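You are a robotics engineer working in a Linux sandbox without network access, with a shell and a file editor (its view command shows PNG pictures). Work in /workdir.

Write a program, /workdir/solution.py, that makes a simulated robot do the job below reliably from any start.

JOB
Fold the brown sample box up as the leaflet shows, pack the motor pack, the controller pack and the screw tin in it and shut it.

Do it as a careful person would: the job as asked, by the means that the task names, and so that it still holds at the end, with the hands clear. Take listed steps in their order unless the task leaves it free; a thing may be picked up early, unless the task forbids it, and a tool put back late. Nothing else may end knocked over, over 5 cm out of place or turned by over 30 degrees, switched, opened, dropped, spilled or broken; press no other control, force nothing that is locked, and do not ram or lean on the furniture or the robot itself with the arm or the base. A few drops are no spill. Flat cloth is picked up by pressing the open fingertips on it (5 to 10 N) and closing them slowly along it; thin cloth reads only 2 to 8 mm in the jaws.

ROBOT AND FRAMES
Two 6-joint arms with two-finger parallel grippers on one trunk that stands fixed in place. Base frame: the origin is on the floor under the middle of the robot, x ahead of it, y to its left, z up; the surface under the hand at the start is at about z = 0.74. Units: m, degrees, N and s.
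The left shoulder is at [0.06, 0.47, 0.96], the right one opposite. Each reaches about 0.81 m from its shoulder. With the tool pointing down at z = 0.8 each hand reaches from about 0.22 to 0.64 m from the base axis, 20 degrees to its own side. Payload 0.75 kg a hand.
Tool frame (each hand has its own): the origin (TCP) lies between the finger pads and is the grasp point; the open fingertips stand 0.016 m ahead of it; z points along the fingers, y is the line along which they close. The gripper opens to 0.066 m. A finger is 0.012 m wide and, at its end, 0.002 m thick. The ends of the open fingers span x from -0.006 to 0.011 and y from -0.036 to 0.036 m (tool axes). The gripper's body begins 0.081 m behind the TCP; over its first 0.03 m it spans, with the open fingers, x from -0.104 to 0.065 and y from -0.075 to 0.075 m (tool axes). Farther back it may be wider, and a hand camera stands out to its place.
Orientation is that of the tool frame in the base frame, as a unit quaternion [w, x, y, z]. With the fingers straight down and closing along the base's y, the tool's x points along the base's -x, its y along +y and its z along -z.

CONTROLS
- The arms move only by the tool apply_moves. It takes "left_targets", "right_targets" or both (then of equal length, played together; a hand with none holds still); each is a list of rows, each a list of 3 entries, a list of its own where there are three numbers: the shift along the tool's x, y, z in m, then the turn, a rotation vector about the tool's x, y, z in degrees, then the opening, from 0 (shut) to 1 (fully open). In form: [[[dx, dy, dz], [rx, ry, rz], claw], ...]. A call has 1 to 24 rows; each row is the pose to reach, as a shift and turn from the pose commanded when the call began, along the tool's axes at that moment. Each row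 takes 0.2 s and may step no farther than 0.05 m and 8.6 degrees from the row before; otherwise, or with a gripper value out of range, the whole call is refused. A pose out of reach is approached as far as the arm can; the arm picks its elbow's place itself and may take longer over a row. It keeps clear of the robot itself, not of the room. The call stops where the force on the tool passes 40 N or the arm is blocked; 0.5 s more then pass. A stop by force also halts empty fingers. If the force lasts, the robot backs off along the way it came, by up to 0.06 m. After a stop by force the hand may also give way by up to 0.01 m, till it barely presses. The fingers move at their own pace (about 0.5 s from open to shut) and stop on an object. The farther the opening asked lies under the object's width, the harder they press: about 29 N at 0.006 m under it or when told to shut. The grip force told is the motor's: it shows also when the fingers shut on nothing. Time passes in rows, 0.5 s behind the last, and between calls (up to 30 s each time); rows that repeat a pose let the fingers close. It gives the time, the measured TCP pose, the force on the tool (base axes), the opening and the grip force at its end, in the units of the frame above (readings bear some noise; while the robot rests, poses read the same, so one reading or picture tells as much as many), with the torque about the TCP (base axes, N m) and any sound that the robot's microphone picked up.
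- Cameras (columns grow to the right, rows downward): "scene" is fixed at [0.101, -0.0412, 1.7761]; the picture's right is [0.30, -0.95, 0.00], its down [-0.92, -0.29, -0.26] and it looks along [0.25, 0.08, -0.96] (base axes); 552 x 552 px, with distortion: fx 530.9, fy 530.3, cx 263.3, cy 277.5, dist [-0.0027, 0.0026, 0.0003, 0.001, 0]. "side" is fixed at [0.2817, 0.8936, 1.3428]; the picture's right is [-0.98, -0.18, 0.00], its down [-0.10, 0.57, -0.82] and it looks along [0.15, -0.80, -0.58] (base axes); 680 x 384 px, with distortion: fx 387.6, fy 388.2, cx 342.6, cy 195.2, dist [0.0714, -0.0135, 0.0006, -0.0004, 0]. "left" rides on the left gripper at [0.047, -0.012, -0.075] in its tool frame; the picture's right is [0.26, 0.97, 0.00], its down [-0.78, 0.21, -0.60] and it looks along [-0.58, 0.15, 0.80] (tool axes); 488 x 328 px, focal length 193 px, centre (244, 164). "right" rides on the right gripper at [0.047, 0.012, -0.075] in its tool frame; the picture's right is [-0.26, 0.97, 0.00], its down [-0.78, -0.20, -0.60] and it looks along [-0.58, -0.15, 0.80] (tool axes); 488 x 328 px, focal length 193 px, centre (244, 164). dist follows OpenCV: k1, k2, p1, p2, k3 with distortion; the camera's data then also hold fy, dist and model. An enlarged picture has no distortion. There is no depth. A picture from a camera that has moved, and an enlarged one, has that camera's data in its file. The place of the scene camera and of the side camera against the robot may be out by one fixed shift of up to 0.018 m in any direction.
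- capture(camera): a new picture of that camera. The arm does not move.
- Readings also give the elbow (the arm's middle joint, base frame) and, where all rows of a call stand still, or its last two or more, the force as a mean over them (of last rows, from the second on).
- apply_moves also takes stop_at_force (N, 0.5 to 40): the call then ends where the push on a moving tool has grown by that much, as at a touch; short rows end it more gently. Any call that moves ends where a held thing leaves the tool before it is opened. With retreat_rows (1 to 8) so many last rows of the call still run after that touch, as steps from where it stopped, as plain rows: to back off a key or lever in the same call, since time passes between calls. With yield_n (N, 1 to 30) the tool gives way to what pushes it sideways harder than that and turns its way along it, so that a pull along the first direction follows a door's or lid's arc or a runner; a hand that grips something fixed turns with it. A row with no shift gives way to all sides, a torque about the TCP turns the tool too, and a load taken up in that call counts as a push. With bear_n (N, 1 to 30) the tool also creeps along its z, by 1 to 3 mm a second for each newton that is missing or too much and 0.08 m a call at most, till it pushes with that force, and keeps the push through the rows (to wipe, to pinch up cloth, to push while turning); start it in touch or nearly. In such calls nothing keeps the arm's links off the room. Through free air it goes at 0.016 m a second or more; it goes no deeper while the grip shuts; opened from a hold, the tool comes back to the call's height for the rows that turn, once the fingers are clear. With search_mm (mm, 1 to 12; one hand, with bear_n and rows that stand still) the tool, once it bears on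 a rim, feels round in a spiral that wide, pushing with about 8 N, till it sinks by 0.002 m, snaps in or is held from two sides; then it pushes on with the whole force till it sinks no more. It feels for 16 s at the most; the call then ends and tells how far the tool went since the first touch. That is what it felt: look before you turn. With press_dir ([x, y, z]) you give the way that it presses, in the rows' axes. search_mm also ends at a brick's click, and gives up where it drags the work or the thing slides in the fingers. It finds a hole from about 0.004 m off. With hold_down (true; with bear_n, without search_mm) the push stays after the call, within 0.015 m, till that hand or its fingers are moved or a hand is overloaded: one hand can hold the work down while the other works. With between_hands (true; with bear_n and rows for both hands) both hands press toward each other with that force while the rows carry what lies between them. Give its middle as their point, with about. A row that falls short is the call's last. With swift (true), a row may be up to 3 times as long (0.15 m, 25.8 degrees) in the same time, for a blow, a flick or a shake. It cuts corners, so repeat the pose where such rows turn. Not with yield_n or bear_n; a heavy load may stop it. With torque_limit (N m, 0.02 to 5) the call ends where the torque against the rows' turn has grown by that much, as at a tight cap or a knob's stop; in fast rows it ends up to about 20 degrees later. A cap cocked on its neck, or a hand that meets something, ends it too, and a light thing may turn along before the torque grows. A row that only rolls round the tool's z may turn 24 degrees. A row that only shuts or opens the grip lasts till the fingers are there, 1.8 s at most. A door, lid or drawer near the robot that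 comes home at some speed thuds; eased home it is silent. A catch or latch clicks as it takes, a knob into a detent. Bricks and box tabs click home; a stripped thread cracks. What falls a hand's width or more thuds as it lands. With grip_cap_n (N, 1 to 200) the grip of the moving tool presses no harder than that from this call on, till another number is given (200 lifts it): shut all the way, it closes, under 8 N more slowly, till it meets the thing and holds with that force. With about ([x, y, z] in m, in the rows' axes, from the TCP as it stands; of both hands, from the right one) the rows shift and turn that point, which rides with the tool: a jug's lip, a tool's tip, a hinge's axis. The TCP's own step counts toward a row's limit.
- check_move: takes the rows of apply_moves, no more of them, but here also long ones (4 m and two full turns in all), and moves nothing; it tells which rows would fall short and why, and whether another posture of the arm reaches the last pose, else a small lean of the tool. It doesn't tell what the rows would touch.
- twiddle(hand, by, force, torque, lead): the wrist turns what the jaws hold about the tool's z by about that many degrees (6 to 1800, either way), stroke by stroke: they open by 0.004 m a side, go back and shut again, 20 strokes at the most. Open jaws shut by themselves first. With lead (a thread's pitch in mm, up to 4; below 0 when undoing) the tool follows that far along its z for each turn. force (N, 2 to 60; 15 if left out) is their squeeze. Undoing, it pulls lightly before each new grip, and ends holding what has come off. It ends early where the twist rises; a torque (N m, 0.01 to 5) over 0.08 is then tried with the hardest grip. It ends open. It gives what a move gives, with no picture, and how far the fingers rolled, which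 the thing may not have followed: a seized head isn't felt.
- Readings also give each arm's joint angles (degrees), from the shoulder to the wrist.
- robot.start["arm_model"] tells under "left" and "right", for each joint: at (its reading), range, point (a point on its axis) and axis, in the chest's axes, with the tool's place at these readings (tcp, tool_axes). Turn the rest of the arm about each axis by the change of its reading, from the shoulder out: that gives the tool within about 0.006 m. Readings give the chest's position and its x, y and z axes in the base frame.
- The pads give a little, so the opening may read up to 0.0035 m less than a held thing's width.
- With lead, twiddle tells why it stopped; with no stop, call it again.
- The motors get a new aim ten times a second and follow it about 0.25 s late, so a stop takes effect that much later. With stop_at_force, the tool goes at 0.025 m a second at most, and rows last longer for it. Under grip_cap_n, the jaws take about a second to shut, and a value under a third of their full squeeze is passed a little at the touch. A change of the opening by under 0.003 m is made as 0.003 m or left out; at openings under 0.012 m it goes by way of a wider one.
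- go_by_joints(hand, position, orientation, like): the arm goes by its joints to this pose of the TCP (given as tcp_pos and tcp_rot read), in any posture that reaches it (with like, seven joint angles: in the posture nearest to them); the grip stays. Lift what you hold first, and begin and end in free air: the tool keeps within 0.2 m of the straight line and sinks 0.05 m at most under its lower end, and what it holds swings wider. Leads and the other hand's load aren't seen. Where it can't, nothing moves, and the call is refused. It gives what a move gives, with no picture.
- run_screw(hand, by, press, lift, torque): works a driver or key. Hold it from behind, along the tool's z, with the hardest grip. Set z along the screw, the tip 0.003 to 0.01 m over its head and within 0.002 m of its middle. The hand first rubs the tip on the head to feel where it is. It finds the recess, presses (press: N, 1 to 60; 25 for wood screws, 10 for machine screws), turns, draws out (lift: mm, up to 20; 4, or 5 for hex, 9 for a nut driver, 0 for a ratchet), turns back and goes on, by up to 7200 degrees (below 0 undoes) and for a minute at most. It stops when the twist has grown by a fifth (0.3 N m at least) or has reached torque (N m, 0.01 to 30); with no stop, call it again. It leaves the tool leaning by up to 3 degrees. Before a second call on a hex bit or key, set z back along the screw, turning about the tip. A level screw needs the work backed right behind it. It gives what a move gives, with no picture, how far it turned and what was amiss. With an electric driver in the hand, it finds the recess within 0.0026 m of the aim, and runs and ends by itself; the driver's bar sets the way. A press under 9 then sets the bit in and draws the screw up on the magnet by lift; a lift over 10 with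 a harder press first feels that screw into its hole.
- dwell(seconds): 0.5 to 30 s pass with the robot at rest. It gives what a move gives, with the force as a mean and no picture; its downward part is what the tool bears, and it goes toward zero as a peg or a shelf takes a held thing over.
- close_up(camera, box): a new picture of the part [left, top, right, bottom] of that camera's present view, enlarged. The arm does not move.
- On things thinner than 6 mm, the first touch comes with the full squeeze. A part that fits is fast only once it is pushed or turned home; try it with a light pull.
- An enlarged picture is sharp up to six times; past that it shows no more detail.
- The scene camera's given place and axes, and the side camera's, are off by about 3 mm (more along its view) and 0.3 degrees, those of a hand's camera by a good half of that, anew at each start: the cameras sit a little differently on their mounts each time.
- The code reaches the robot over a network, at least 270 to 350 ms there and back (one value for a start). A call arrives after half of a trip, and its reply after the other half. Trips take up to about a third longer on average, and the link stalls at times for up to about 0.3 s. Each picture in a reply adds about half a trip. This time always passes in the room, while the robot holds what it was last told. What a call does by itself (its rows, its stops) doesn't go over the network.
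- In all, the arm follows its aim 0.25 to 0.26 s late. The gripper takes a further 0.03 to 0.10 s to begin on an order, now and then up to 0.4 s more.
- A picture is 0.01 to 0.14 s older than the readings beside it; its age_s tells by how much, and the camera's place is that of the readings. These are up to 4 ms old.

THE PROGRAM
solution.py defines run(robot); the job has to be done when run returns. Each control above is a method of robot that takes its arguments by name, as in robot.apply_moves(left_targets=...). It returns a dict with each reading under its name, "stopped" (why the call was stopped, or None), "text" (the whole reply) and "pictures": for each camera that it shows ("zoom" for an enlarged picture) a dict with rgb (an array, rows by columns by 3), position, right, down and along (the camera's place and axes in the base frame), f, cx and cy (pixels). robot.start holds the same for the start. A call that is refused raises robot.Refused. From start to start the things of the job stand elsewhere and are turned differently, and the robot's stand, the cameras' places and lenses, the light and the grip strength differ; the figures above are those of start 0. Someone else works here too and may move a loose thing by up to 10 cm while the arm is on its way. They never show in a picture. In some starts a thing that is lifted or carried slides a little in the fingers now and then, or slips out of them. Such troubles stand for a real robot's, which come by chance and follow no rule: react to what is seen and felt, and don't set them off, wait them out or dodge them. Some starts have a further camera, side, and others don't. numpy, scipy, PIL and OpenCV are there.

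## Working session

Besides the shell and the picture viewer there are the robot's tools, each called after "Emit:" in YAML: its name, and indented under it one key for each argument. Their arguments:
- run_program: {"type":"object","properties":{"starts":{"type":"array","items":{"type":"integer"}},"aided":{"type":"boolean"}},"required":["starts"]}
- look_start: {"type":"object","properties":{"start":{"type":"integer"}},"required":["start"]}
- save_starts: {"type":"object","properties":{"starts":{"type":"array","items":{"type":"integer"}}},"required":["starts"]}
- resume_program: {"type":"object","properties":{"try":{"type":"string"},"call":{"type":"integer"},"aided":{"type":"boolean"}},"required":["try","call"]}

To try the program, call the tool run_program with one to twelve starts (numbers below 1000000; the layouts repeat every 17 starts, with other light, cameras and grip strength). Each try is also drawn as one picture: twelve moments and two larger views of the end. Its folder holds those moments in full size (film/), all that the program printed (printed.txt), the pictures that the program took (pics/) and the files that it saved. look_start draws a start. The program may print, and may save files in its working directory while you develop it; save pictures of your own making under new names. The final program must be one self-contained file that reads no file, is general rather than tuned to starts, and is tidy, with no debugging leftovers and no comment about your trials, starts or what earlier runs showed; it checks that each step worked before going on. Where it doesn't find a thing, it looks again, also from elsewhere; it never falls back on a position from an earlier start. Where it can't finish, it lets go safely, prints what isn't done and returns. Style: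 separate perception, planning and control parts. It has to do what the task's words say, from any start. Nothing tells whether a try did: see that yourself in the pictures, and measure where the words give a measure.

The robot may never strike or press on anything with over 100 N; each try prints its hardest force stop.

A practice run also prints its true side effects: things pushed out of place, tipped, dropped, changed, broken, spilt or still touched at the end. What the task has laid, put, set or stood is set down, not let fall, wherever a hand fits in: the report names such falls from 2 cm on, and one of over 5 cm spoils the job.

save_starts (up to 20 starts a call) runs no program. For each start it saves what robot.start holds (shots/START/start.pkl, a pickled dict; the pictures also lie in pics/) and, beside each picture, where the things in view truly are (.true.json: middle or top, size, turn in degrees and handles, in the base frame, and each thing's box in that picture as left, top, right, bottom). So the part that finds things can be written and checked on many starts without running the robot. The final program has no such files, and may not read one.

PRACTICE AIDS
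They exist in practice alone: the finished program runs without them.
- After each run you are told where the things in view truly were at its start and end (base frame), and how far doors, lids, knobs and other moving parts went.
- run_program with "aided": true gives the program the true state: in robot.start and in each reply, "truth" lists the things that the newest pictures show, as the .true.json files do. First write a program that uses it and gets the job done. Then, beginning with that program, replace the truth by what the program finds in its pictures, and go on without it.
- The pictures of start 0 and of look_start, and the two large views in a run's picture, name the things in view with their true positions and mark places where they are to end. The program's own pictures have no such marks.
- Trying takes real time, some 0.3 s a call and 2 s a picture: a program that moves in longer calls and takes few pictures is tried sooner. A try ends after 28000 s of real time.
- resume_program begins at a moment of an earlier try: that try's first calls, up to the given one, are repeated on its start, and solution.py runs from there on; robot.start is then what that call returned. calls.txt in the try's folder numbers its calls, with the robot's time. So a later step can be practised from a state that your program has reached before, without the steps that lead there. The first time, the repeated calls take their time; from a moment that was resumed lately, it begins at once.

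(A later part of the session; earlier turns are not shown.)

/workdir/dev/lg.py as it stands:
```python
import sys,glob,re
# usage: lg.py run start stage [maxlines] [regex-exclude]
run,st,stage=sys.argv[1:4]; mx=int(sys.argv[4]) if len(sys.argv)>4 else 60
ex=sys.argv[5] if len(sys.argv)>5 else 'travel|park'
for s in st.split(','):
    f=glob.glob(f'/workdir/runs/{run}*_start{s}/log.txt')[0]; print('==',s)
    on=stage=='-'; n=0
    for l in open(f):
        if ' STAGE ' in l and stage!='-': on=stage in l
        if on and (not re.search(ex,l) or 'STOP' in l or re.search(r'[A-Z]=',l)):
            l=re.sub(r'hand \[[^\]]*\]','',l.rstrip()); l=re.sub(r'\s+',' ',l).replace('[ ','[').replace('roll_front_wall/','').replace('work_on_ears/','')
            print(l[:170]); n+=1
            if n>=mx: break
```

```bash
cd /workdir; grep -l "caught" runs/*/log.txt | tail -20; for f in $(grep -l "caught" runs/*/log.txt | tail -12); do echo $f; grep -B3 "caught" $f | cut -c1-170; done
```

```text
runs/057_start10/log.txt
runs/057_start2/log.txt
runs/057_start3/log.txt
runs/057_start4/log.txt
runs/057_start5/log.txt
runs/057_start6/log.txt
runs/057_start7/log.txt
runs/062_start1/log.txt
runs/062_start11/log.txt
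runs/062_start3/log.txt
runs/062_start6/log.txt
runs/063_start1/log.txt
runs/066_start19/log.txt
runs/067_start14/log.txt
runs/067_start28/log.txt
runs/057_start4/log.txt
475 roll_front_wall/over r lag [ 2 -2  1] F [ 5  2 -2] op 45.6/1 FS=92 FFE=88
476 roll_front_wall/down r lag [ 3 -2  4] F [ 3  1 -1] op 35.9/1 FW=20 WT=69 IW=40 FS=86 FFE=79 NFE=83
477 roll_front_wall/round r lag [ 20 -19   2] F [ 3 -7  2] op 26.6/1 FW=55 WT=58 IW=30 FS=55 FFE=89 NFE=88
477 front wall, attempt 4: the finger is caught on the front wall
--
479 clear_hands/withdraw l lag [ 5 -1 -3] F [ 0  0 -2] op 18.8/0 FW=42 NS=71 NFE=78
480 travel/travel r lag [-1  0  3] F [3 1 1] op 64.6/0 
481 travel/travel l lag [-4 -1 -2] F [-1 -2 -2] op 65.9/0 
481 Stopped: the finger is caught on the front wall. Not done: front wall, ears tucked, near wing, far wing, flap, packing, lid.
runs/057_start5/log.txt
263 roll_front_wall/over r lag [ 3  0 -1] F [ 7  2 -2] op 46.4/1 FS=92 FFE=88
264 roll_front_wall/down r lag [ 4 -1  1] F [4 2 0] op 37.4/1 FW=29 IW=89 FS=86 FFE=82
265 roll_front_wall/round r lag [ 20 -21  -1] F [ 2 -7  3] op 27.2/2 FW=68 WT=12 IW=67 FS=54 FFE=90 NFE=88
265 front wall, attempt 2: the finger is caught on the front wall
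--
285 roll_front_wall/over r lag [ 3 -2  0] F [ 8  2 -2] op 45.7/1 FS=92 FFE=88
286 roll_front_wall/down r lag [ 3 -2  2] F [3 2 2] op 34.9/0 FW=29 WT=15 IW=89 FFE=87
287 roll_front_wall/round r lag [ 21 -22  -1] F [ 2 -7  2] op 27.4/2 FW=68 WT=12 IW=67 FS=53 FFE=91 NS=91 NFE=89
287 front wall, attempt 3: the finger is caught on the front wall
--
330 roll_front_wall/over r lag [ 3  0 -1] F [ 7  3 -3] op 46.4/0 FS=92 FFE=88
331 roll_front_wall/down r lag [ 4 -1  1] F [2 1 0] op 36.4/1 FW=29 WT=15 IW=90 FS=89 FFE=84
332 roll_front_wall/round r lag [ 22 -20   0] F [ 2 -7  2] op 27.2/2 FW=68 WT=12 IW=66 FS=53 FFE=91 NFE=88
332 front wall, attempt 4: the finger is caught on the front wall
--
334 clear_hands/withdraw l lag [ 0 -2 -3] F [-1  0 -3] op 18.5/0 FW=48 IW=61 NS=77 NFE=76
335 travel/travel r lag [-2  1  0] F [2 0 2] op 65.0/0 
336 travel/travel l lag [-3 -3 -3] F [-2 -2 -2] op 63.5/0 
336 Stopped: the finger is caught on the front wall. Not done: front wall, ears tucked, near wing, far wing, flap, packing, lid.
runs/057_start6/log.txt
237 roll_front_wall/lift r lag [0 0 0] F [-5 -3  1] op 60.0/0 FW=84 WT=7 IW=27 FS=70 FFE=87 NFE=89
238 roll_front_wall/over r lag [ 8 -4  6] F [5 1 0] op 46.4/0 FW=90 WT=14 IW=39 FS=82 FFE=91
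239 roll_front_wall/down r lag [15  5 25] F [ 3  2 10] op 36.8/2 FW=87 WT=12 IW=94 FS=81 FFE=89
239 front wall, attempt 1: the finger is caught on the front wall
--
259 roll_front_wall/over r lag [ 3 -1 -2] F [ 5  2 -3] op 47.8/0 FW=48 FS=92 FFE=88
260 roll_front_wall/down r lag [ 4 -2  0] F [3 2 0] op 36.2/1 FW=40 FS=88 FFE=84
261 roll_front_wall/round r lag [ 21 -22  -1] F [ 2 -8  1] op 27.2/2 FW=76 IW=48 FS=50 FFE=87 NS=92 NFE=89
261 front wall, attempt 2: the finger is caught on the front wall
runs/057_start7/log.txt
253 roll_front_wall/over r lag [ 4 -2 -3] F [ 6  1 -1] op 47.4/0 FS=92 FFE=88
254 roll_front_wall/down r lag [ 5 -2 -1] F [4 2 0] op 35.9/1 FW=26 WT=21 IW=99 FS=87 FFE=79 NFE=84
255 roll_front_wall/round r lag [ 23 -23  -1] F [ 3 -6  2] op 27.0/3 FW=67 WT=15 IW=65 FS=48 FFE=94 NFE=88
255 front wall, attempt 2: the finger is caught on the front wall
--
273 roll_front_wall/lift r lag [ 0 -2  1] F [-4 -1  2] op 60.3/0 WT=16 IW=70
274 roll_front_wall/over r lag [ 7 -2  8] F [5 1 2] op 47.4/0 FS=76
275 roll_front_wall/down r lag [25 -5 28] F [ 7  0 12] op 37.7/0 FS=43 FFE=88
275 front wall, attempt 3: the finger is caught on the front wall
--
293 roll_front_wall/lift r lag [ 2 -1  1] F [-4 -1  1] op 59.6/0 IW=73
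294 roll_front_wall/over r lag [ 7 -1  7] F [4 2 1] op 45.9/0 FS=75
295 roll_front_wall/down r lag [24 -1 29] F [ 6  0 12] op 37.4/0 FS=48 FFE=85
295 front wall, attempt 4: the finger is caught on the front wall
--
297 clear_hands/withdraw l lag [ 0  0 -2] F [ 0 -1 -3] op 18.1/0 NS=76 NFE=74
298 travel/travel r lag [2 0 4] F [2 1 1] op 65.5/0 
299 travel/travel l lag [-6 -1 -2] F [-1 -2 -1] op 65.9/0 
299 Stopped: the finger is caught on the front wall. Not done: front wall, ears tucked, near wing, far wing, flap, packing, lid.
runs/062_start1/log.txt
267 roll_front_wall/down r lag [3 1 1] F [3 1 0] op 36.6/0 FW=30 WT=61 IW=66 FS=90 FFE=86
268 roll_front_wall/round r lag [ 22 -22   0] F [ 3 -7  4] op 32.6/2 FW=49 WT=48 IW=50 FS=59 FFE=88
269 roll_front_wall/round r lag [ 23 -21   2] F [ 3 -8  5] op 25.0/2 FW=58 FFE=97
269 front wall, attempt 2: the finger is caught on the front wall
--
286 roll_front_wall/lift r lag [ 0  0 -1] F [-3 -3  0] op 63.9/0 
287 roll_front_wall/over r lag [5 3 7] F [7 2 0] op 43.2/2 FW=86 WT=52 IW=50 FS=89 FFE=144 NFE=89
288 roll_front_wall/down r lag [ 7 11 23] F [ 2  4 10] op 38.1/3 FW=82 WT=53 FFE=140
288 front wall, attempt 3: the finger is caught on the front wall
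--
306 roll_front_wall/lift r lag [-1  0  2] F [-4 -2  5] op 66.0/0 FW=51 FFE=90
307 roll_front_wall/over r lag [ 6  4 12] F [5 1 4] op 42.3/7 FW=75 WT=57 FS=92 FFE=128 NFE=89
308 roll_front_wall/down r lag [ 6 10 20] F [ 1  3 10] op 37.2/3 IW=58 FFE=126
308 front wall, attempt 4: the finger is caught on the front wall
runs/062_start11/log.txt
268 roll_front_wall/down r lag [ 4 -2  1] F [3 2 1] op 36.2/1 FW=25 WT=59 IW=69 FFE=82 NFE=84
269 roll_front_wall/round r lag [ 22 -24   0] F [ 3 -7  4] op 31.8/1 FW=45 WT=47 IW=53 FS=58 FFE=87 NFE=86
270 roll_front_wall/round r lag [ 23 -23   1] F [ 3 -7  2] op 24.3/1 FW=53 FFE=95
270 front wall, attempt 2: the finger is caught on the front wall
--
290 roll_front_wall/over r lag [5 0 8] F [6 0 2] op 43.7/2 FW=85 WT=51 IW=52 FS=90 FFE=150 NFE=89
291 roll_front_wall/down r lag [ 8  9 24] F [0 0 2] op 35.2/0 FW=82 FS=88 FFE=145 STOP stopped in row 4 (right hand): the held thing left the tool; the commanded pose is 
292 roll_front_wall/down l lag [-1  0  0] F [ 2 -4  8] op 2.0/24 | r lag [ 9  9 22] F [ 3  5 20] op 36.6/5 WT=52 FS=90 FFE=147
292 front wall, attempt 3: the finger is caught on the front wall
--
309 approach/hover r lag [ 1 -2 -2] F [4 0 0] op 64.6/0 
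310 roll_front_wall/lift r lag [ 2 -3  2] F [-4 -2  3] op 64.8/1 FW=47 FFE=89
311 roll_front_wall/over r lag [ 8  2 14] F [4 1 5] op 40.2/1 FW=76 WT=55 FS=92 FFE=134 NFE=89
311 front wall, attempt 4: the finger is caught on the front wall
runs/062_start3/log.txt
274 roll_front_wall/over r lag [ 3  6 11] F [6 3 4] op 40.0/3 FW=89 FS=92 FFE=141 NFE=90
275 roll_front_wall/down r lag [ 2 15 23] F [-2 -2  2] op 36.8/1 FW=85 WT=56 FS=89 FFE=134 STOP stopped in row 3 (right hand): the held thing left the tool; the commanded
276 roll_front_wall/down l lag [ 0 -1  2] F [ 1 -3 15] op 2.3/21 | r lag [ 3 15 20] F [ 2  6 16] op 38.4/4 IW=49 FS=92 FFE=136
276 front wall, attempt 2: the finger is caught on the front wall
--
295 roll_front_wall/over r lag [ 6  3 11] F [5 3 3] op 42.6/2 FW=87 WT=57 FS=91 FFE=142 NFE=89
296 roll_front_wall/down r lag [ 6 12 24] F [-1 -2  3] op 34.3/0 FW=84 FFE=138 STOP stopped in row 3 (right hand): the held thing left the tool; the commanded pose is now
297 roll_front_wall/down l lag [ 0  0 -1] F [ 5 -8  4] op 2.3/21 | r lag [ 5 13 21] F [ 3  7 17] op 37.5/5 WT=59
297 front wall, attempt 3: the finger is caught on the front wall
--
316 roll_front_wall/over r lag [4 3 9] F [-1 -1  2] op 43.0/2 FW=84 FS=90 FFE=139 NFE=89 STOP stopped in row 16 (right hand): the held thing left the tool; the commanded 
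317 roll_front_wall/over l lag [ 2 -1  2] F [ 4 -5  8] op 2.1/21 | r lag [3 3 8] F [ 0  0 10] op 43.5/3 WT=58
318 roll_front_wall/down r lag [ 4 13 21] F [ 1  5 11] op 37.7/3 FW=82 WT=60 FS=92
318 front wall, attempt 4: the finger is caught on the front wall
runs/062_start6/log.txt
278 roll_front_wall/over l lag [0 0 0] F [ 2 -2 14] op 2.0/24 | r lag [5 2 8] F [1 2 9] op 41.4/2 
279 roll_front_wall/down r lag [ 4 11 18] F [-2 -1  3] op 34.8/1 FW=76 WT=58 IW=55 FFE=119 STOP stopped in row 3 (right hand): the held thing left the tool; the commanded
280 roll_front_wall/down l lag [0 0 0] F [ 0  3 17] op 2.0/24 | r lag [ 5 11 17] F [ 5  4 18] op 36.0/4 
280 front wall, attempt 2: the finger is caught on the front wall
--
299 roll_front_wall/over r lag [5 1 8] F [7 1 1] op 41.2/4 FW=77 WT=62 IW=50 FS=92 FFE=120 NFE=89
300 roll_front_wall/down r lag [ 6  8 19] F [ 0 -1  2] op 35.4/1 FW=73 IW=54 FFE=115 STOP stopped in row 3 (right hand): the held thing left the tool; the commanded pose 
301 roll_front_wall/down l lag [ 1 -1  1] F [ 5 -8  6] op 2.0/24 | r lag [ 6  7 18] F [ 0  2 19] op 36.8/4 
301 front wall, attempt 3: the finger is caught on the front wall
--
319 roll_front_wall/over r lag [5 3 9] F [0 0 1] op 41.4/4 FW=83 WT=58 FS=92 FFE=130 NFE=89 STOP stopped in row 16 (right hand): the held thing left the tool; the command
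320 roll_front_wall/over l lag [0 1 0] F [ 4 -6  6] op 2.0/24 | r lag [4 3 8] F [3 1 9] op 40.8/2 
321 roll_front_wall/down r lag [ 5 10 18] F [ 2  3 10] op 37.6/2 FW=78 WT=60 IW=51 FFE=124
321 front wall, attempt 4: the finger is caught on the front wall
runs/063_start1/log.txt
306 roll_front_wall/down r lag [ 1 -4 -2] F [ 3  0 -3] op 35.5/0 FS=88
307 roll_front_wall/round r lag [ 14 -20  -2] F [ 1 -6  1] op 32.6/1 FW=29 WT=39 IW=54 FS=60 FFE=70 NS=87 NFE=79
308 roll_front_wall/round r lag [ 16 -23  -2] F [ 1 -8  1] op 24.7/2 FW=31 FS=52 FFE=89 NS=89 NFE=84
308 front wall, attempt 2: the finger is caught on the front wall
--
346 roll_front_wall/down r lag [ 2 -2 -3] F [ 2  1 -3] op 36.7/1 FS=85
347 roll_front_wall/round r lag [ 17 -19  -3] F [ 2 -5  2] op 32.0/1 FW=29 WT=38 IW=54 FS=58 FFE=62 NS=87 NFE=80
348 roll_front_wall/round r lag [ 16 -22  -3] F [ 0 -8  2] op 24.7/2 FW=33 FS=55 FFE=87 NS=89 NFE=83
348 front wall, attempt 3: the finger is caught on the front wall
--
385 roll_front_wall/down r lag [ 0 -2 -2] F [ 3  0 -3] op 35.4/1 FW=11
386 roll_front_wall/round r lag [ 14 -20  -3] F [ 0 -6  1] op 32.5/1 FW=27 WT=39 IW=54 FS=58 FFE=64 NS=87 NFE=79
387 roll_front_wall/round r lag [ 15 -22  -2] F [ 0 -7  2] op 25.7/3 FW=29 FS=52 FFE=91 NS=90 NFE=84
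387 front wall, attempt 4: the finger is caught on the front wall
runs/066_start19/log.txt
315 roll_front_wall/down r lag [ 1 -1 -4] F [ 5  2 -2] op 35.4/0 FS=86
316 roll_front_wall/round r lag [ 16 -21  -3] F [ 2 -6 -2] op 32.8/3 FW=24 WT=33 IW=57 FS=50 FFE=67 NS=87
317 roll_front_wall/round r lag [ 19 -23  -3] F [ 2 -8  1] op 24.9/5 FS=40 FFE=89
317 front wall, attempt 2: the finger is caught on the front wall
--
350 roll_front_wall/lift r lag [ 2 -2 -1] F [-4 -1  1] op 60.6/0 FW=13 WT=24 IW=46 NFE=76
351 roll_front_wall/over r lag [10  3 14] F [4 3 3] op 47.6/0 FS=69 FFE=64
352 roll_front_wall/down r lag [10 12 25] F [ 4  5 10] op 37.1/0 FS=63 FFE=27
352 front wall, attempt 3: the finger is caught on the front wall
--
372 roll_front_wall/lift r lag [ 2 -2  0] F [-4 -2  2] op 60.3/0 FW=21 WT=25 IW=46 FS=64 FFE=70 NFE=82
373 roll_front_wall/over r lag [ 8  4 15] F [6 1 7] op 47.6/0 FS=71 FFE=57
374 roll_front_wall/down r lag [10 13 26] F [ 5  4 11] op 35.7/0 FS=63 FFE=37
374 front wall, attempt 4: the finger is caught on the front wall
runs/067_start14/log.txt
239 roll_front_wall/lift r lag [0 1 0] F [-4 -3  2] op 60.5/0 FW=84 WT=10 IW=28 FS=72 FFE=87 NFE=89
240 roll_front_wall/over r lag [ 9 -2  5] F [6 2 1] op 45.0/4 FW=90 WT=28 IW=37 FS=81 FFE=93
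241 roll_front_wall/down r lag [12  4 17] F [5 4 6] op 35.8/1 FW=86 WT=59 IW=61 FS=85 FFE=89
241 front wall, attempt 1: the finger is caught on the front wall
runs/067_start28/log.txt
241 roll_front_wall/over r lag [ 7 -4  6] F [ 4 -2  3] op 44.8/1 FW=91 WT=25 IW=44 FS=79 FFE=94 NFE=96
242 roll_front_wall/down r lag [14  6 28] F [1 1 4] op 37.8/1 WT=20 IW=78 FS=80 FFE=91 NFE=90 STOP stopped in row 8 (right hand): the held thing left the tool; the comman
243 roll_front_wall/down l lag [ 1  2 -2] F [ 2 -4  3] op 1.8/33 | r lag [13  5 24] F [ 2  0 23] op 36.0/3 FW=89 IW=91
243 front wall, attempt 1: the finger is caught on the front wall
```

```bash
cd /workdir; for r in 065 066; do for f in runs/${r}_start*/log.txt; do echo -n "$f "; grep -E "roll_front_wall/(down|round) r" $f | sed -E 's/.*roll_front_wall\///; s/ +/ /g; s/op [0-9.]+\/[0-9]+//; s/STOP.*/STOP/' | head -2 | tr '\n' ';' | cut -c1-200; echo; done; done; python3 dev/lg.py 067 14,5 "front wall" 120 travel | awk '$1>286 || $1=="=="' | cut -c1-190 | head -70
```

```text
runs/065_start1/log.txt down r lag [ 7 5 10] F [4 3 4]  FW=86 WT=88 IW=36;round r lag [3 1 2] F [-2 -2 5]  FW=88 WT=96 IW=41;

runs/065_start10/log.txt down r lag [ 1 9 12] F [5 6 4]  FW=87 WT=92 IW=26;round r lag [2 2 5] F [3 2 2]  WT=97 IW=34;

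runs/065_start11/log.txt down r lag [ 7 6 11] F [3 3 5]  FW=86 WT=78 IW=48;round r lag [3 0 0] F [-3 -1 4]  FW=88 WT=94;

runs/065_start12/log.txt down r lag [ 7 6 13] F [4 3 4]  FW=84 WT=77 IW=47;round r lag [3 2 5] F [-2 -1 5]  FW=87 WT=86;

runs/065_start13/log.txt down r lag [4 5 9] F [2 4 4]  FW=88 WT=94 IW=31;round r lag [4 1 4] F [-3 -1 6]  WT=97 IW=38 NS=90;

runs/065_start16/log.txt down r lag [6 4 9] F [3 4 4]  FW=87 WT=87 IW=39;round r lag [6 0 3] F [-2 -1 5]  WT=96;

runs/065_start2/log.txt down r lag [ 6 5 12] F [4 4 4]  FW=86 WT=91 IW=28;round r lag [3 0 4] F [-2 -1 7]  FW=88 WT=97 IW=38;

runs/065_start3/log.txt down r lag [ 5 3 10] F [4 3 3]  FW=86 WT=88 IW=37;round r lag [2 0 2] F [-2 -1 5]  FW=88 WT=95 IW=43;

runs/065_start4/log.txt down r lag [5 2 9] F [4 3 4]  FW=88 WT=95 IW=39;round r lag [1 0 3] F [-3 -1 5]  WT=97 IW=42;

runs/065_start5/log.txt down r lag [8 2 9] F [5 3 3]  FW=84 IW=110;round r lag [ 4 -1 2] F [-1 -2 5]  FW=87 WT=19 IW=121;

runs/065_start8/log.txt down r lag [6 3 8] F [3 2 3]  FW=88 WT=97 IW=32;round r lag [5 1 5] F [-2 -1 6]  IW=36;

runs/065_start9/log.txt down r lag [ 7 7 16] F [2 3 5]  FW=85 WT=87 IW=32 NS=90;round r lag [ 7 -1 6] F [1 1 4]  FW=88 WT=93 IW=48;

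runs/066_start17/log.txt down r lag [ 5 5 10] F [3 3 4]  FW=87 WT=91 IW=34;round r lag [2 0 4] F [-1 -2 6]  WT=97 IW=37;

runs/066_start18/log.txt down r lag [5 3 8] F [3 3 3]  FW=87 WT=89 IW=41;round r lag [ 4 -2 2] F [-3 -1 5]  WT=97 IW=43;

runs/066_start19/log.txt down r lag [6 2 9] F [4 2 3]  FW=85 IW=114;round r lag [4 0 3] F [0 0 5]  FW=87 WT=17 IW=124;

runs/066_start20/log.txt down r lag [ 6 6 10] F [2 3 3]  FW=86 WT=88 IW=38;round r lag [4 0 3] F [-2 -1 5]  FW=88 WT=96 IW=41;

runs/066_start21/log.txt down r lag [ 4 5 11] F [3 2 4]  FW=87 WT=91 IW=32;round r lag [1 0 3] F [-1 0 6]  WT=97 IW=39;

runs/066_start22/log.txt down r lag [ 5 5 10] F [4 3 5]  FW=85 WT=86 IW=37;round r lag [4 0 0] F [0 0 4]  FW=88 WT=94 IW=45;

runs/066_start23/log.txt down r lag [ 6 4 12] F [4 4 5]  FW=87 WT=90 IW=35;round r lag [0 2 3] F [-3 -1 5]  WT=96 IW=38 NS=90;

runs/066_start24/log.txt down r lag [5 4 7] F [2 3 2]  FW=86 IW=121;round r lag [4 2 5] F [-1 0 7]  WT=6 IW=127;

runs/066_start25/log.txt 
runs/066_start27/log.txt down r lag [ 4 6 11] F [6 5 5]  FW=87 WT=91 IW=33;round r lag [3 2 4] F [-2 0 3]  WT=97 IW=38;

runs/066_start28/log.txt down r lag [ 6 4 11] F [5 3 3]  FW=88 WT=95 IW=30;round r lag [3 1 4] F [-2 0 6]  WT=97 IW=38;

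runs/066_start31/log.txt down r lag [ 6 3 11] F [2 3 3]  FW=85 WT=82 IW=41;round r lag [ 6 -1 6] F [0 0 7]  FW=86 WT=86 IW=48;

== 14
287 seat_tabs/shut r lag [1 -1 0] F [3 3 -6] op 8.5/21
287 TRUE [('wall top', 62.8, 0), ('inner wall', 116.9, 0)] tilt 1
288 seat_tabs/harder l lag [-1 1 -1] F [0 -3 28] op 0.0/24
288 TRUE [('wall top', 62.8, 0), ('inner wall', 116.8, 0)] tilt 1
289 seat_tabs/shut r lag [0 -1 0] F [2 2 -7] op 8.5/22
289 TRUE [('wall top', 62.9, 0), ('inner wall', 116.8, 0)] tilt 1
290 seat_tabs/ease r lag [0 -1 0] F [0 2 -3] op 13.7/1 WT=68 IW=109 NFE=90
290 TRUE [('wall top', 68.5, 0), ('inner wall', 109.3, 0)] tilt 0
291 seat_tabs/shut r lag [0 -1 0] F [2 2 0] op 10.6/4
291 TRUE [('wall top', 68.6, 0), ('inner wall', 109.4, 0)] tilt 0
292 seat_tabs/shut r lag [0 -1 0] F [0 2 1] op 8.6/16 WT=72
292 TRUE [('wall top', 71.9, 0), ('inner wall', 108.3, 0)] tilt 0
293 seat_tabs/touch l lag [-2 4 -5] F [0 -3 -4] op 0.0/25
294 pinch_double_wall/sink r lag [1 0 -1] F [-4 -5 11] op 26.2/0 WT=58 IW=102 NS=87
295 pinch_double_wall/pinch r lag [1 1 0] F [5 4 0] op 8.6/19 WT=63 IW=116
296 pinch_double_wall/shut r lag [0 1 -1] F [4 5 -3] op 8.6/18
296 TRUE [('wall top', 62.4, 0), ('inner wall', 117.2, 0)] tilt 2
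297 seat_tabs/touch l lag [1 3 1] F [0 -1 -2] op 0.0/25
298 seat_tabs/press l lag [0 4 -1] F [0 0 26] op 0.0/24
299 seat_tabs/shut r lag [1 0 -1] F [3 4 -7] op 8.6/18
299 TRUE [('wall top', 62.8, 0), ('inner wall', 116.9, 0)] tilt 1
300 seat_tabs/shut r lag [1 0 -1] F [3 4 -7] op 8.6/18
300 TRUE [('wall top', 62.8, 0), ('inner wall', 116.9, 0)] tilt 1
301 seat_tabs/shut r lag [1 -1 -1] F [3 3 -7] op 8.6/19
301 TRUE [('wall top', 62.8, 0), ('inner wall', 116.9, 0)] tilt 1
302 seat_tabs/harder l lag [-1 4 -1] F [0 1 28] op 0.0/25
302 TRUE [('wall top', 62.8, 0), ('inner wall', 116.9, 0)] tilt 1
303 seat_tabs/shut r lag [0 -1 -1] F [2 3 -7] op 8.6/19
303 TRUE [('wall top', 62.9, 0), ('inner wall', 116.8, 0)] tilt 1
304 seat_tabs/ease r lag [0 -1 -1] F [2 3 -3] op 12.8/1 WT=69 IW=109
304 TRUE [('wall top', 68.6, 0), ('inner wall', 109.4, 0)] tilt 0
305 seat_tabs/shut r lag [1 -1 0] F [3 3 0] op 10.7/3
305 TRUE [('wall top', 68.6, 0), ('inner wall', 109.4, 0)] tilt 0
306 seat_tabs/shut r lag [1 -1 0] F [4 4 0] op 8.6/16 WT=71
306 TRUE [('wall top', 71.1, 0), ('inner wall', 109.0, 0)] tilt 0
307 seat_tabs/touch l lag [-1 6 -5] F [0 -1 -4] op 0.0/25
308 pinch_double_wall/sink r lag [0 -2 -1] F [-5 -6 10] op 26.2/0 WT=58 IW=103
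309 pinch_double_wall/pinch r lag [0 0 0] F [2 3 -1] op 8.6/22 WT=63 IW=116
310 pinch_double_wall/shut r lag [0 1 -1] F [4 4 -3] op 8.4/30
310 TRUE [('wall top', 62.4, 0), ('inner wall', 117.3, 0)] tilt 2
311 seat_tabs/touch l lag [0 3 1] F [0 0 -2] op 0.0/25
312 seat_tabs/press l lag [-1 3 -1] F [-1 2 25] op 0.0/24
313 seat_tabs/shut r lag [0 0 -2] F [4 4 -8] op 9.0/8
313 TRUE [('wall top', 63.1, 0), ('inner wall', 116.5, 0)] tilt 1
314 seat_tabs/shut r lag [0 -1 -1] F [2 3 -7] op 9.1/6
314 TRUE [('wall top', 64.1, 0), ('inner wall', 115.6, 0)] tilt 1
315 seat_tabs/shut r lag [0 -1 -1] F [1 2 -5] op 9.4/4 WT=65 IW=114
315 TRUE [('wall top', 65.4, 0), ('inner wall', 114.4, 0)] tilt 1
316 seat_tabs/harder l lag [0 3 -2] F [1 -2 27] op 0.0/25 WT=67 IW=113
316 TRUE [('wall top', 67.2, 0), ('inner wall', 112.6, 0)] tilt 0
317 seat_tabs/shut r lag [0 -1 -1] F [2 2 -5] op 9.2/4 WT=69 IW=111
317 TRUE [('wall top', 69.2, 0), ('inner wall', 110.8, 0)] tilt 0
318 seat_tabs/ease r lag [0 -1 0] F [2 1 -2] op 13.2/0 WT=80 IW=99 NS=89 heard: click, click
318 TRUE [('wall top', 79.7, 0), ('inner wall', 99.4, 0)] tilt 0
319 seat_tabs/leave r lag [2 0 0] F [0 0 -1] op 26.2/0
320 seat_tabs/leave l lag [1 1 1] F [0 0 -3] op 0.0/24
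322 LOOK [0.36 -0.019 -6.853] vs true [-2.1 -5.1] -0.9 tilt 0 240/246 [('front wall', 92, 89.5)]
== 5
287 pinch_double_wall/shut r lag [-2 2 -3] F [4 3 -6] op 8.3/27
287 TRUE [('wall top', 91.2, 0), ('inner wall', 89.5, 0)] tilt 1
288 leave l lag [-1 1 1] F [0 0 -2] op 30.1/0
291 seat_tabs/touch l lag [-2 1 -1] F [0 3 2] op 0.0/21
292 seat_tabs/press l lag [-2 2 -2] F [0 1 26] op 0.0/22
293 seat_tabs/shut r lag [1 1 2] F [2 0 -6] op 8.8/8
293 TRUE [('wall top', 91.5, 0), ('inner wall', 89.0, 0)] tilt 3
294 seat_tabs/shut r lag [1 1 0] F [1 2 -5] op 9.0/6
294 TRUE [('wall top', 91.5, 0), ('inner wall', 89.0, 0)] tilt 2
295 seat_tabs/shut r lag [1 0 0] F [0 0 -4] op 9.2/3
295 TRUE [('wall top', 91.5, 0), ('inner wall', 89.0, 0)] tilt 2
```

```bash
cd /workdir; for s in 064_start14 065_start5 066_start19 066_start21 066_start24 066_start28; do echo $s; grep -E "roll_front_wall/(lift|over|down) r" runs/$s/log.txt | sed -E 's/.*roll_front_wall\///; s/ +/ /g; s/op [0-9.]+\/[0-9]+//; s/STOP.*/STOP/' | head -4; done; grep -ho "heard: .*" runs/06[4-7]*/log.txt | sed 's/STOP.*//' | sort | uniq -c; python3 dev/lg.py 066 19 "front wall" 200 travel | grep -A6 "attempt 1" | cut -c1-200;  python3 dev/lg.py 067 5 "front wall" 200 travel | grep -B4 -A3 "attempt 2" | cut -c1-200
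```

```text
064_start14
lift r lag [ 2 -3 -2] F [-4 -3 3]  FW=50 WT=13 IW=31 FS=75 NFE=86
lift r lag [ 0 -1 0] F [-6 -3 1]  FW=84 WT=10 IW=27 FS=71 FFE=87 NFE=89
over r lag [ 7 -1 5] F [6 2 1]  FW=90 WT=22 IW=50 FS=90 FFE=90
down r lag [7 3 9] F [3 2 4]  FW=87 IW=112 FS=86
065_start5
lift r lag [ 4 -5 -2] F [-1 -3 -2]  FW=39 WT=13 IW=32 NFE=84
lift r lag [ 1 -1 0] F [-5 -2 1]  FW=85 WT=9 IW=26 FS=70 FFE=88 NFE=89
over r lag [7 0 5] F [6 3 0]  FW=90 WT=23 IW=51 FS=89 FFE=90
down r lag [8 2 9] F [5 3 3]  FW=84 IW=110
066_start19
lift r lag [ 1 -5 -1] F [-1 -2 -3]  FW=41 WT=10 IW=33 NFE=85
lift r lag [ 1 -4 0] F [-4 -2 1]  FW=84 WT=7 IW=29 FS=71 FFE=87 NFE=89
over r lag [ 7 -2 6] F [7 0 0]  FW=90 WT=22 IW=54 FS=89 FFE=90
down r lag [6 2 9] F [4 2 3]  FW=85 IW=114
066_start21
lift r lag [ 2 -5 1] F [ 1 -3 -3]  FW=44 WT=13 IW=22 NFE=85
lift r lag [ 0 -2 1] F [-6 -3 2]  FW=88 WT=10 IW=19 FS=70 FFE=90 NFE=90
over r lag [5 0 5] F [7 2 0]  FW=90 WT=48 IW=28 FS=89
down r lag [ 4 5 11] F [3 2 4]  FW=87 WT=91 IW=32
066_start24
lift r lag [ 2 -3 -2] F [-1 -3 -3]  FW=39 WT=10 IW=38 NFE=85
lift r lag [2 0 1] F [-4 -2 2]  FW=82 WT=8 IW=34 FS=71 FFE=87 NFE=89
over r lag [7 1 5] F [7 0 0]  FW=90 WT=14 IW=64 FS=89 FFE=90
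down r lag [5 4 7] F [2 3 2]  FW=86 IW=121
066_start28
lift r lag [ 2 -4 -1] F [ 0 -3 -3]  FW=43 WT=13 IW=25 NFE=85
lift r lag [-1 -2 0] F [-4 -2 2]  FW=86 WT=10 IW=21 FS=71 FFE=88 NFE=89
over r lag [ 7 -2 5] F [8 1 0]  FW=90 WT=46 IW=28 FS=89 FFE=90
down r lag [ 6 4 11] F [5 3 3]  FW=88 WT=95 IW=30
     41 heard: click, click
279 front wall, attempt 1: the tabs have not clicked into their slots
280 clear_hands/withdraw r lag [0 -2 -1] F [-1 0 -3] op 42.9/0 FW=52 WT=39 IW=72 FS=82 FFE=81 NS=82 NFE=81
281 clear_hands/withdraw l lag [2 -2 5] F [0 -1 -2] op 15.9/0
285 LOOK [0.397 -0.082 6. ] vs true [5.3 1. ] 0.0 tilt 0 185/223 [('front wall', 60, 52.0), ('inner wall', 123, 71.5)]
289 LOOK [0.397 -0.082 5.924] vs true [5.1 1. ] -0.1 tilt 0 308/340 []
290 unroll/hold l lag [0 2 -2] F [5 -5 19] op 46.1/0
292 unroll/sweep+leave r lag [1 6 6] F [0 1 2] op 0.0/26 FW=0 WT=14 IW=46 FFE=76 NFE=75
296 TRUE [('wall top', 91.5, 0), ('inner wall', 89.0, 0)] tilt 2
297 seat_tabs/shut r lag [0 0 1] F [-1 0 -6] op 9.2/3
297 TRUE [('wall top', 91.5, 0), ('inner wall', 89.0, 0)] tilt 2
298 seat_tabs/ease r lag [0 0 1] F [0 0 1] op 13.1/0 STOP stopped in row 2 (left hand): the force on the tool passed its limit at 40 N (the readings are from after the st
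298 front wall, attempt 2: a move was stopped in row 2 (left hand): the force on the tool passed its limit at 40 N (the readings are from after the stop); the commanded p
299 clear_hands/withdraw r lag [0 -2 -3] F [0 0 -2] op 29.2/0
300 clear_hands/withdraw l lag [-1 3 -6] F [1 1 -2] op 16.0/0
306 LOOK [0.373 -0.034 -2.55 ] vs true [6.5 0.9] -0.5 tilt 0 236/333 [('front wall', 91, 89.4), ('inner wall', 24, 87.4)]
```

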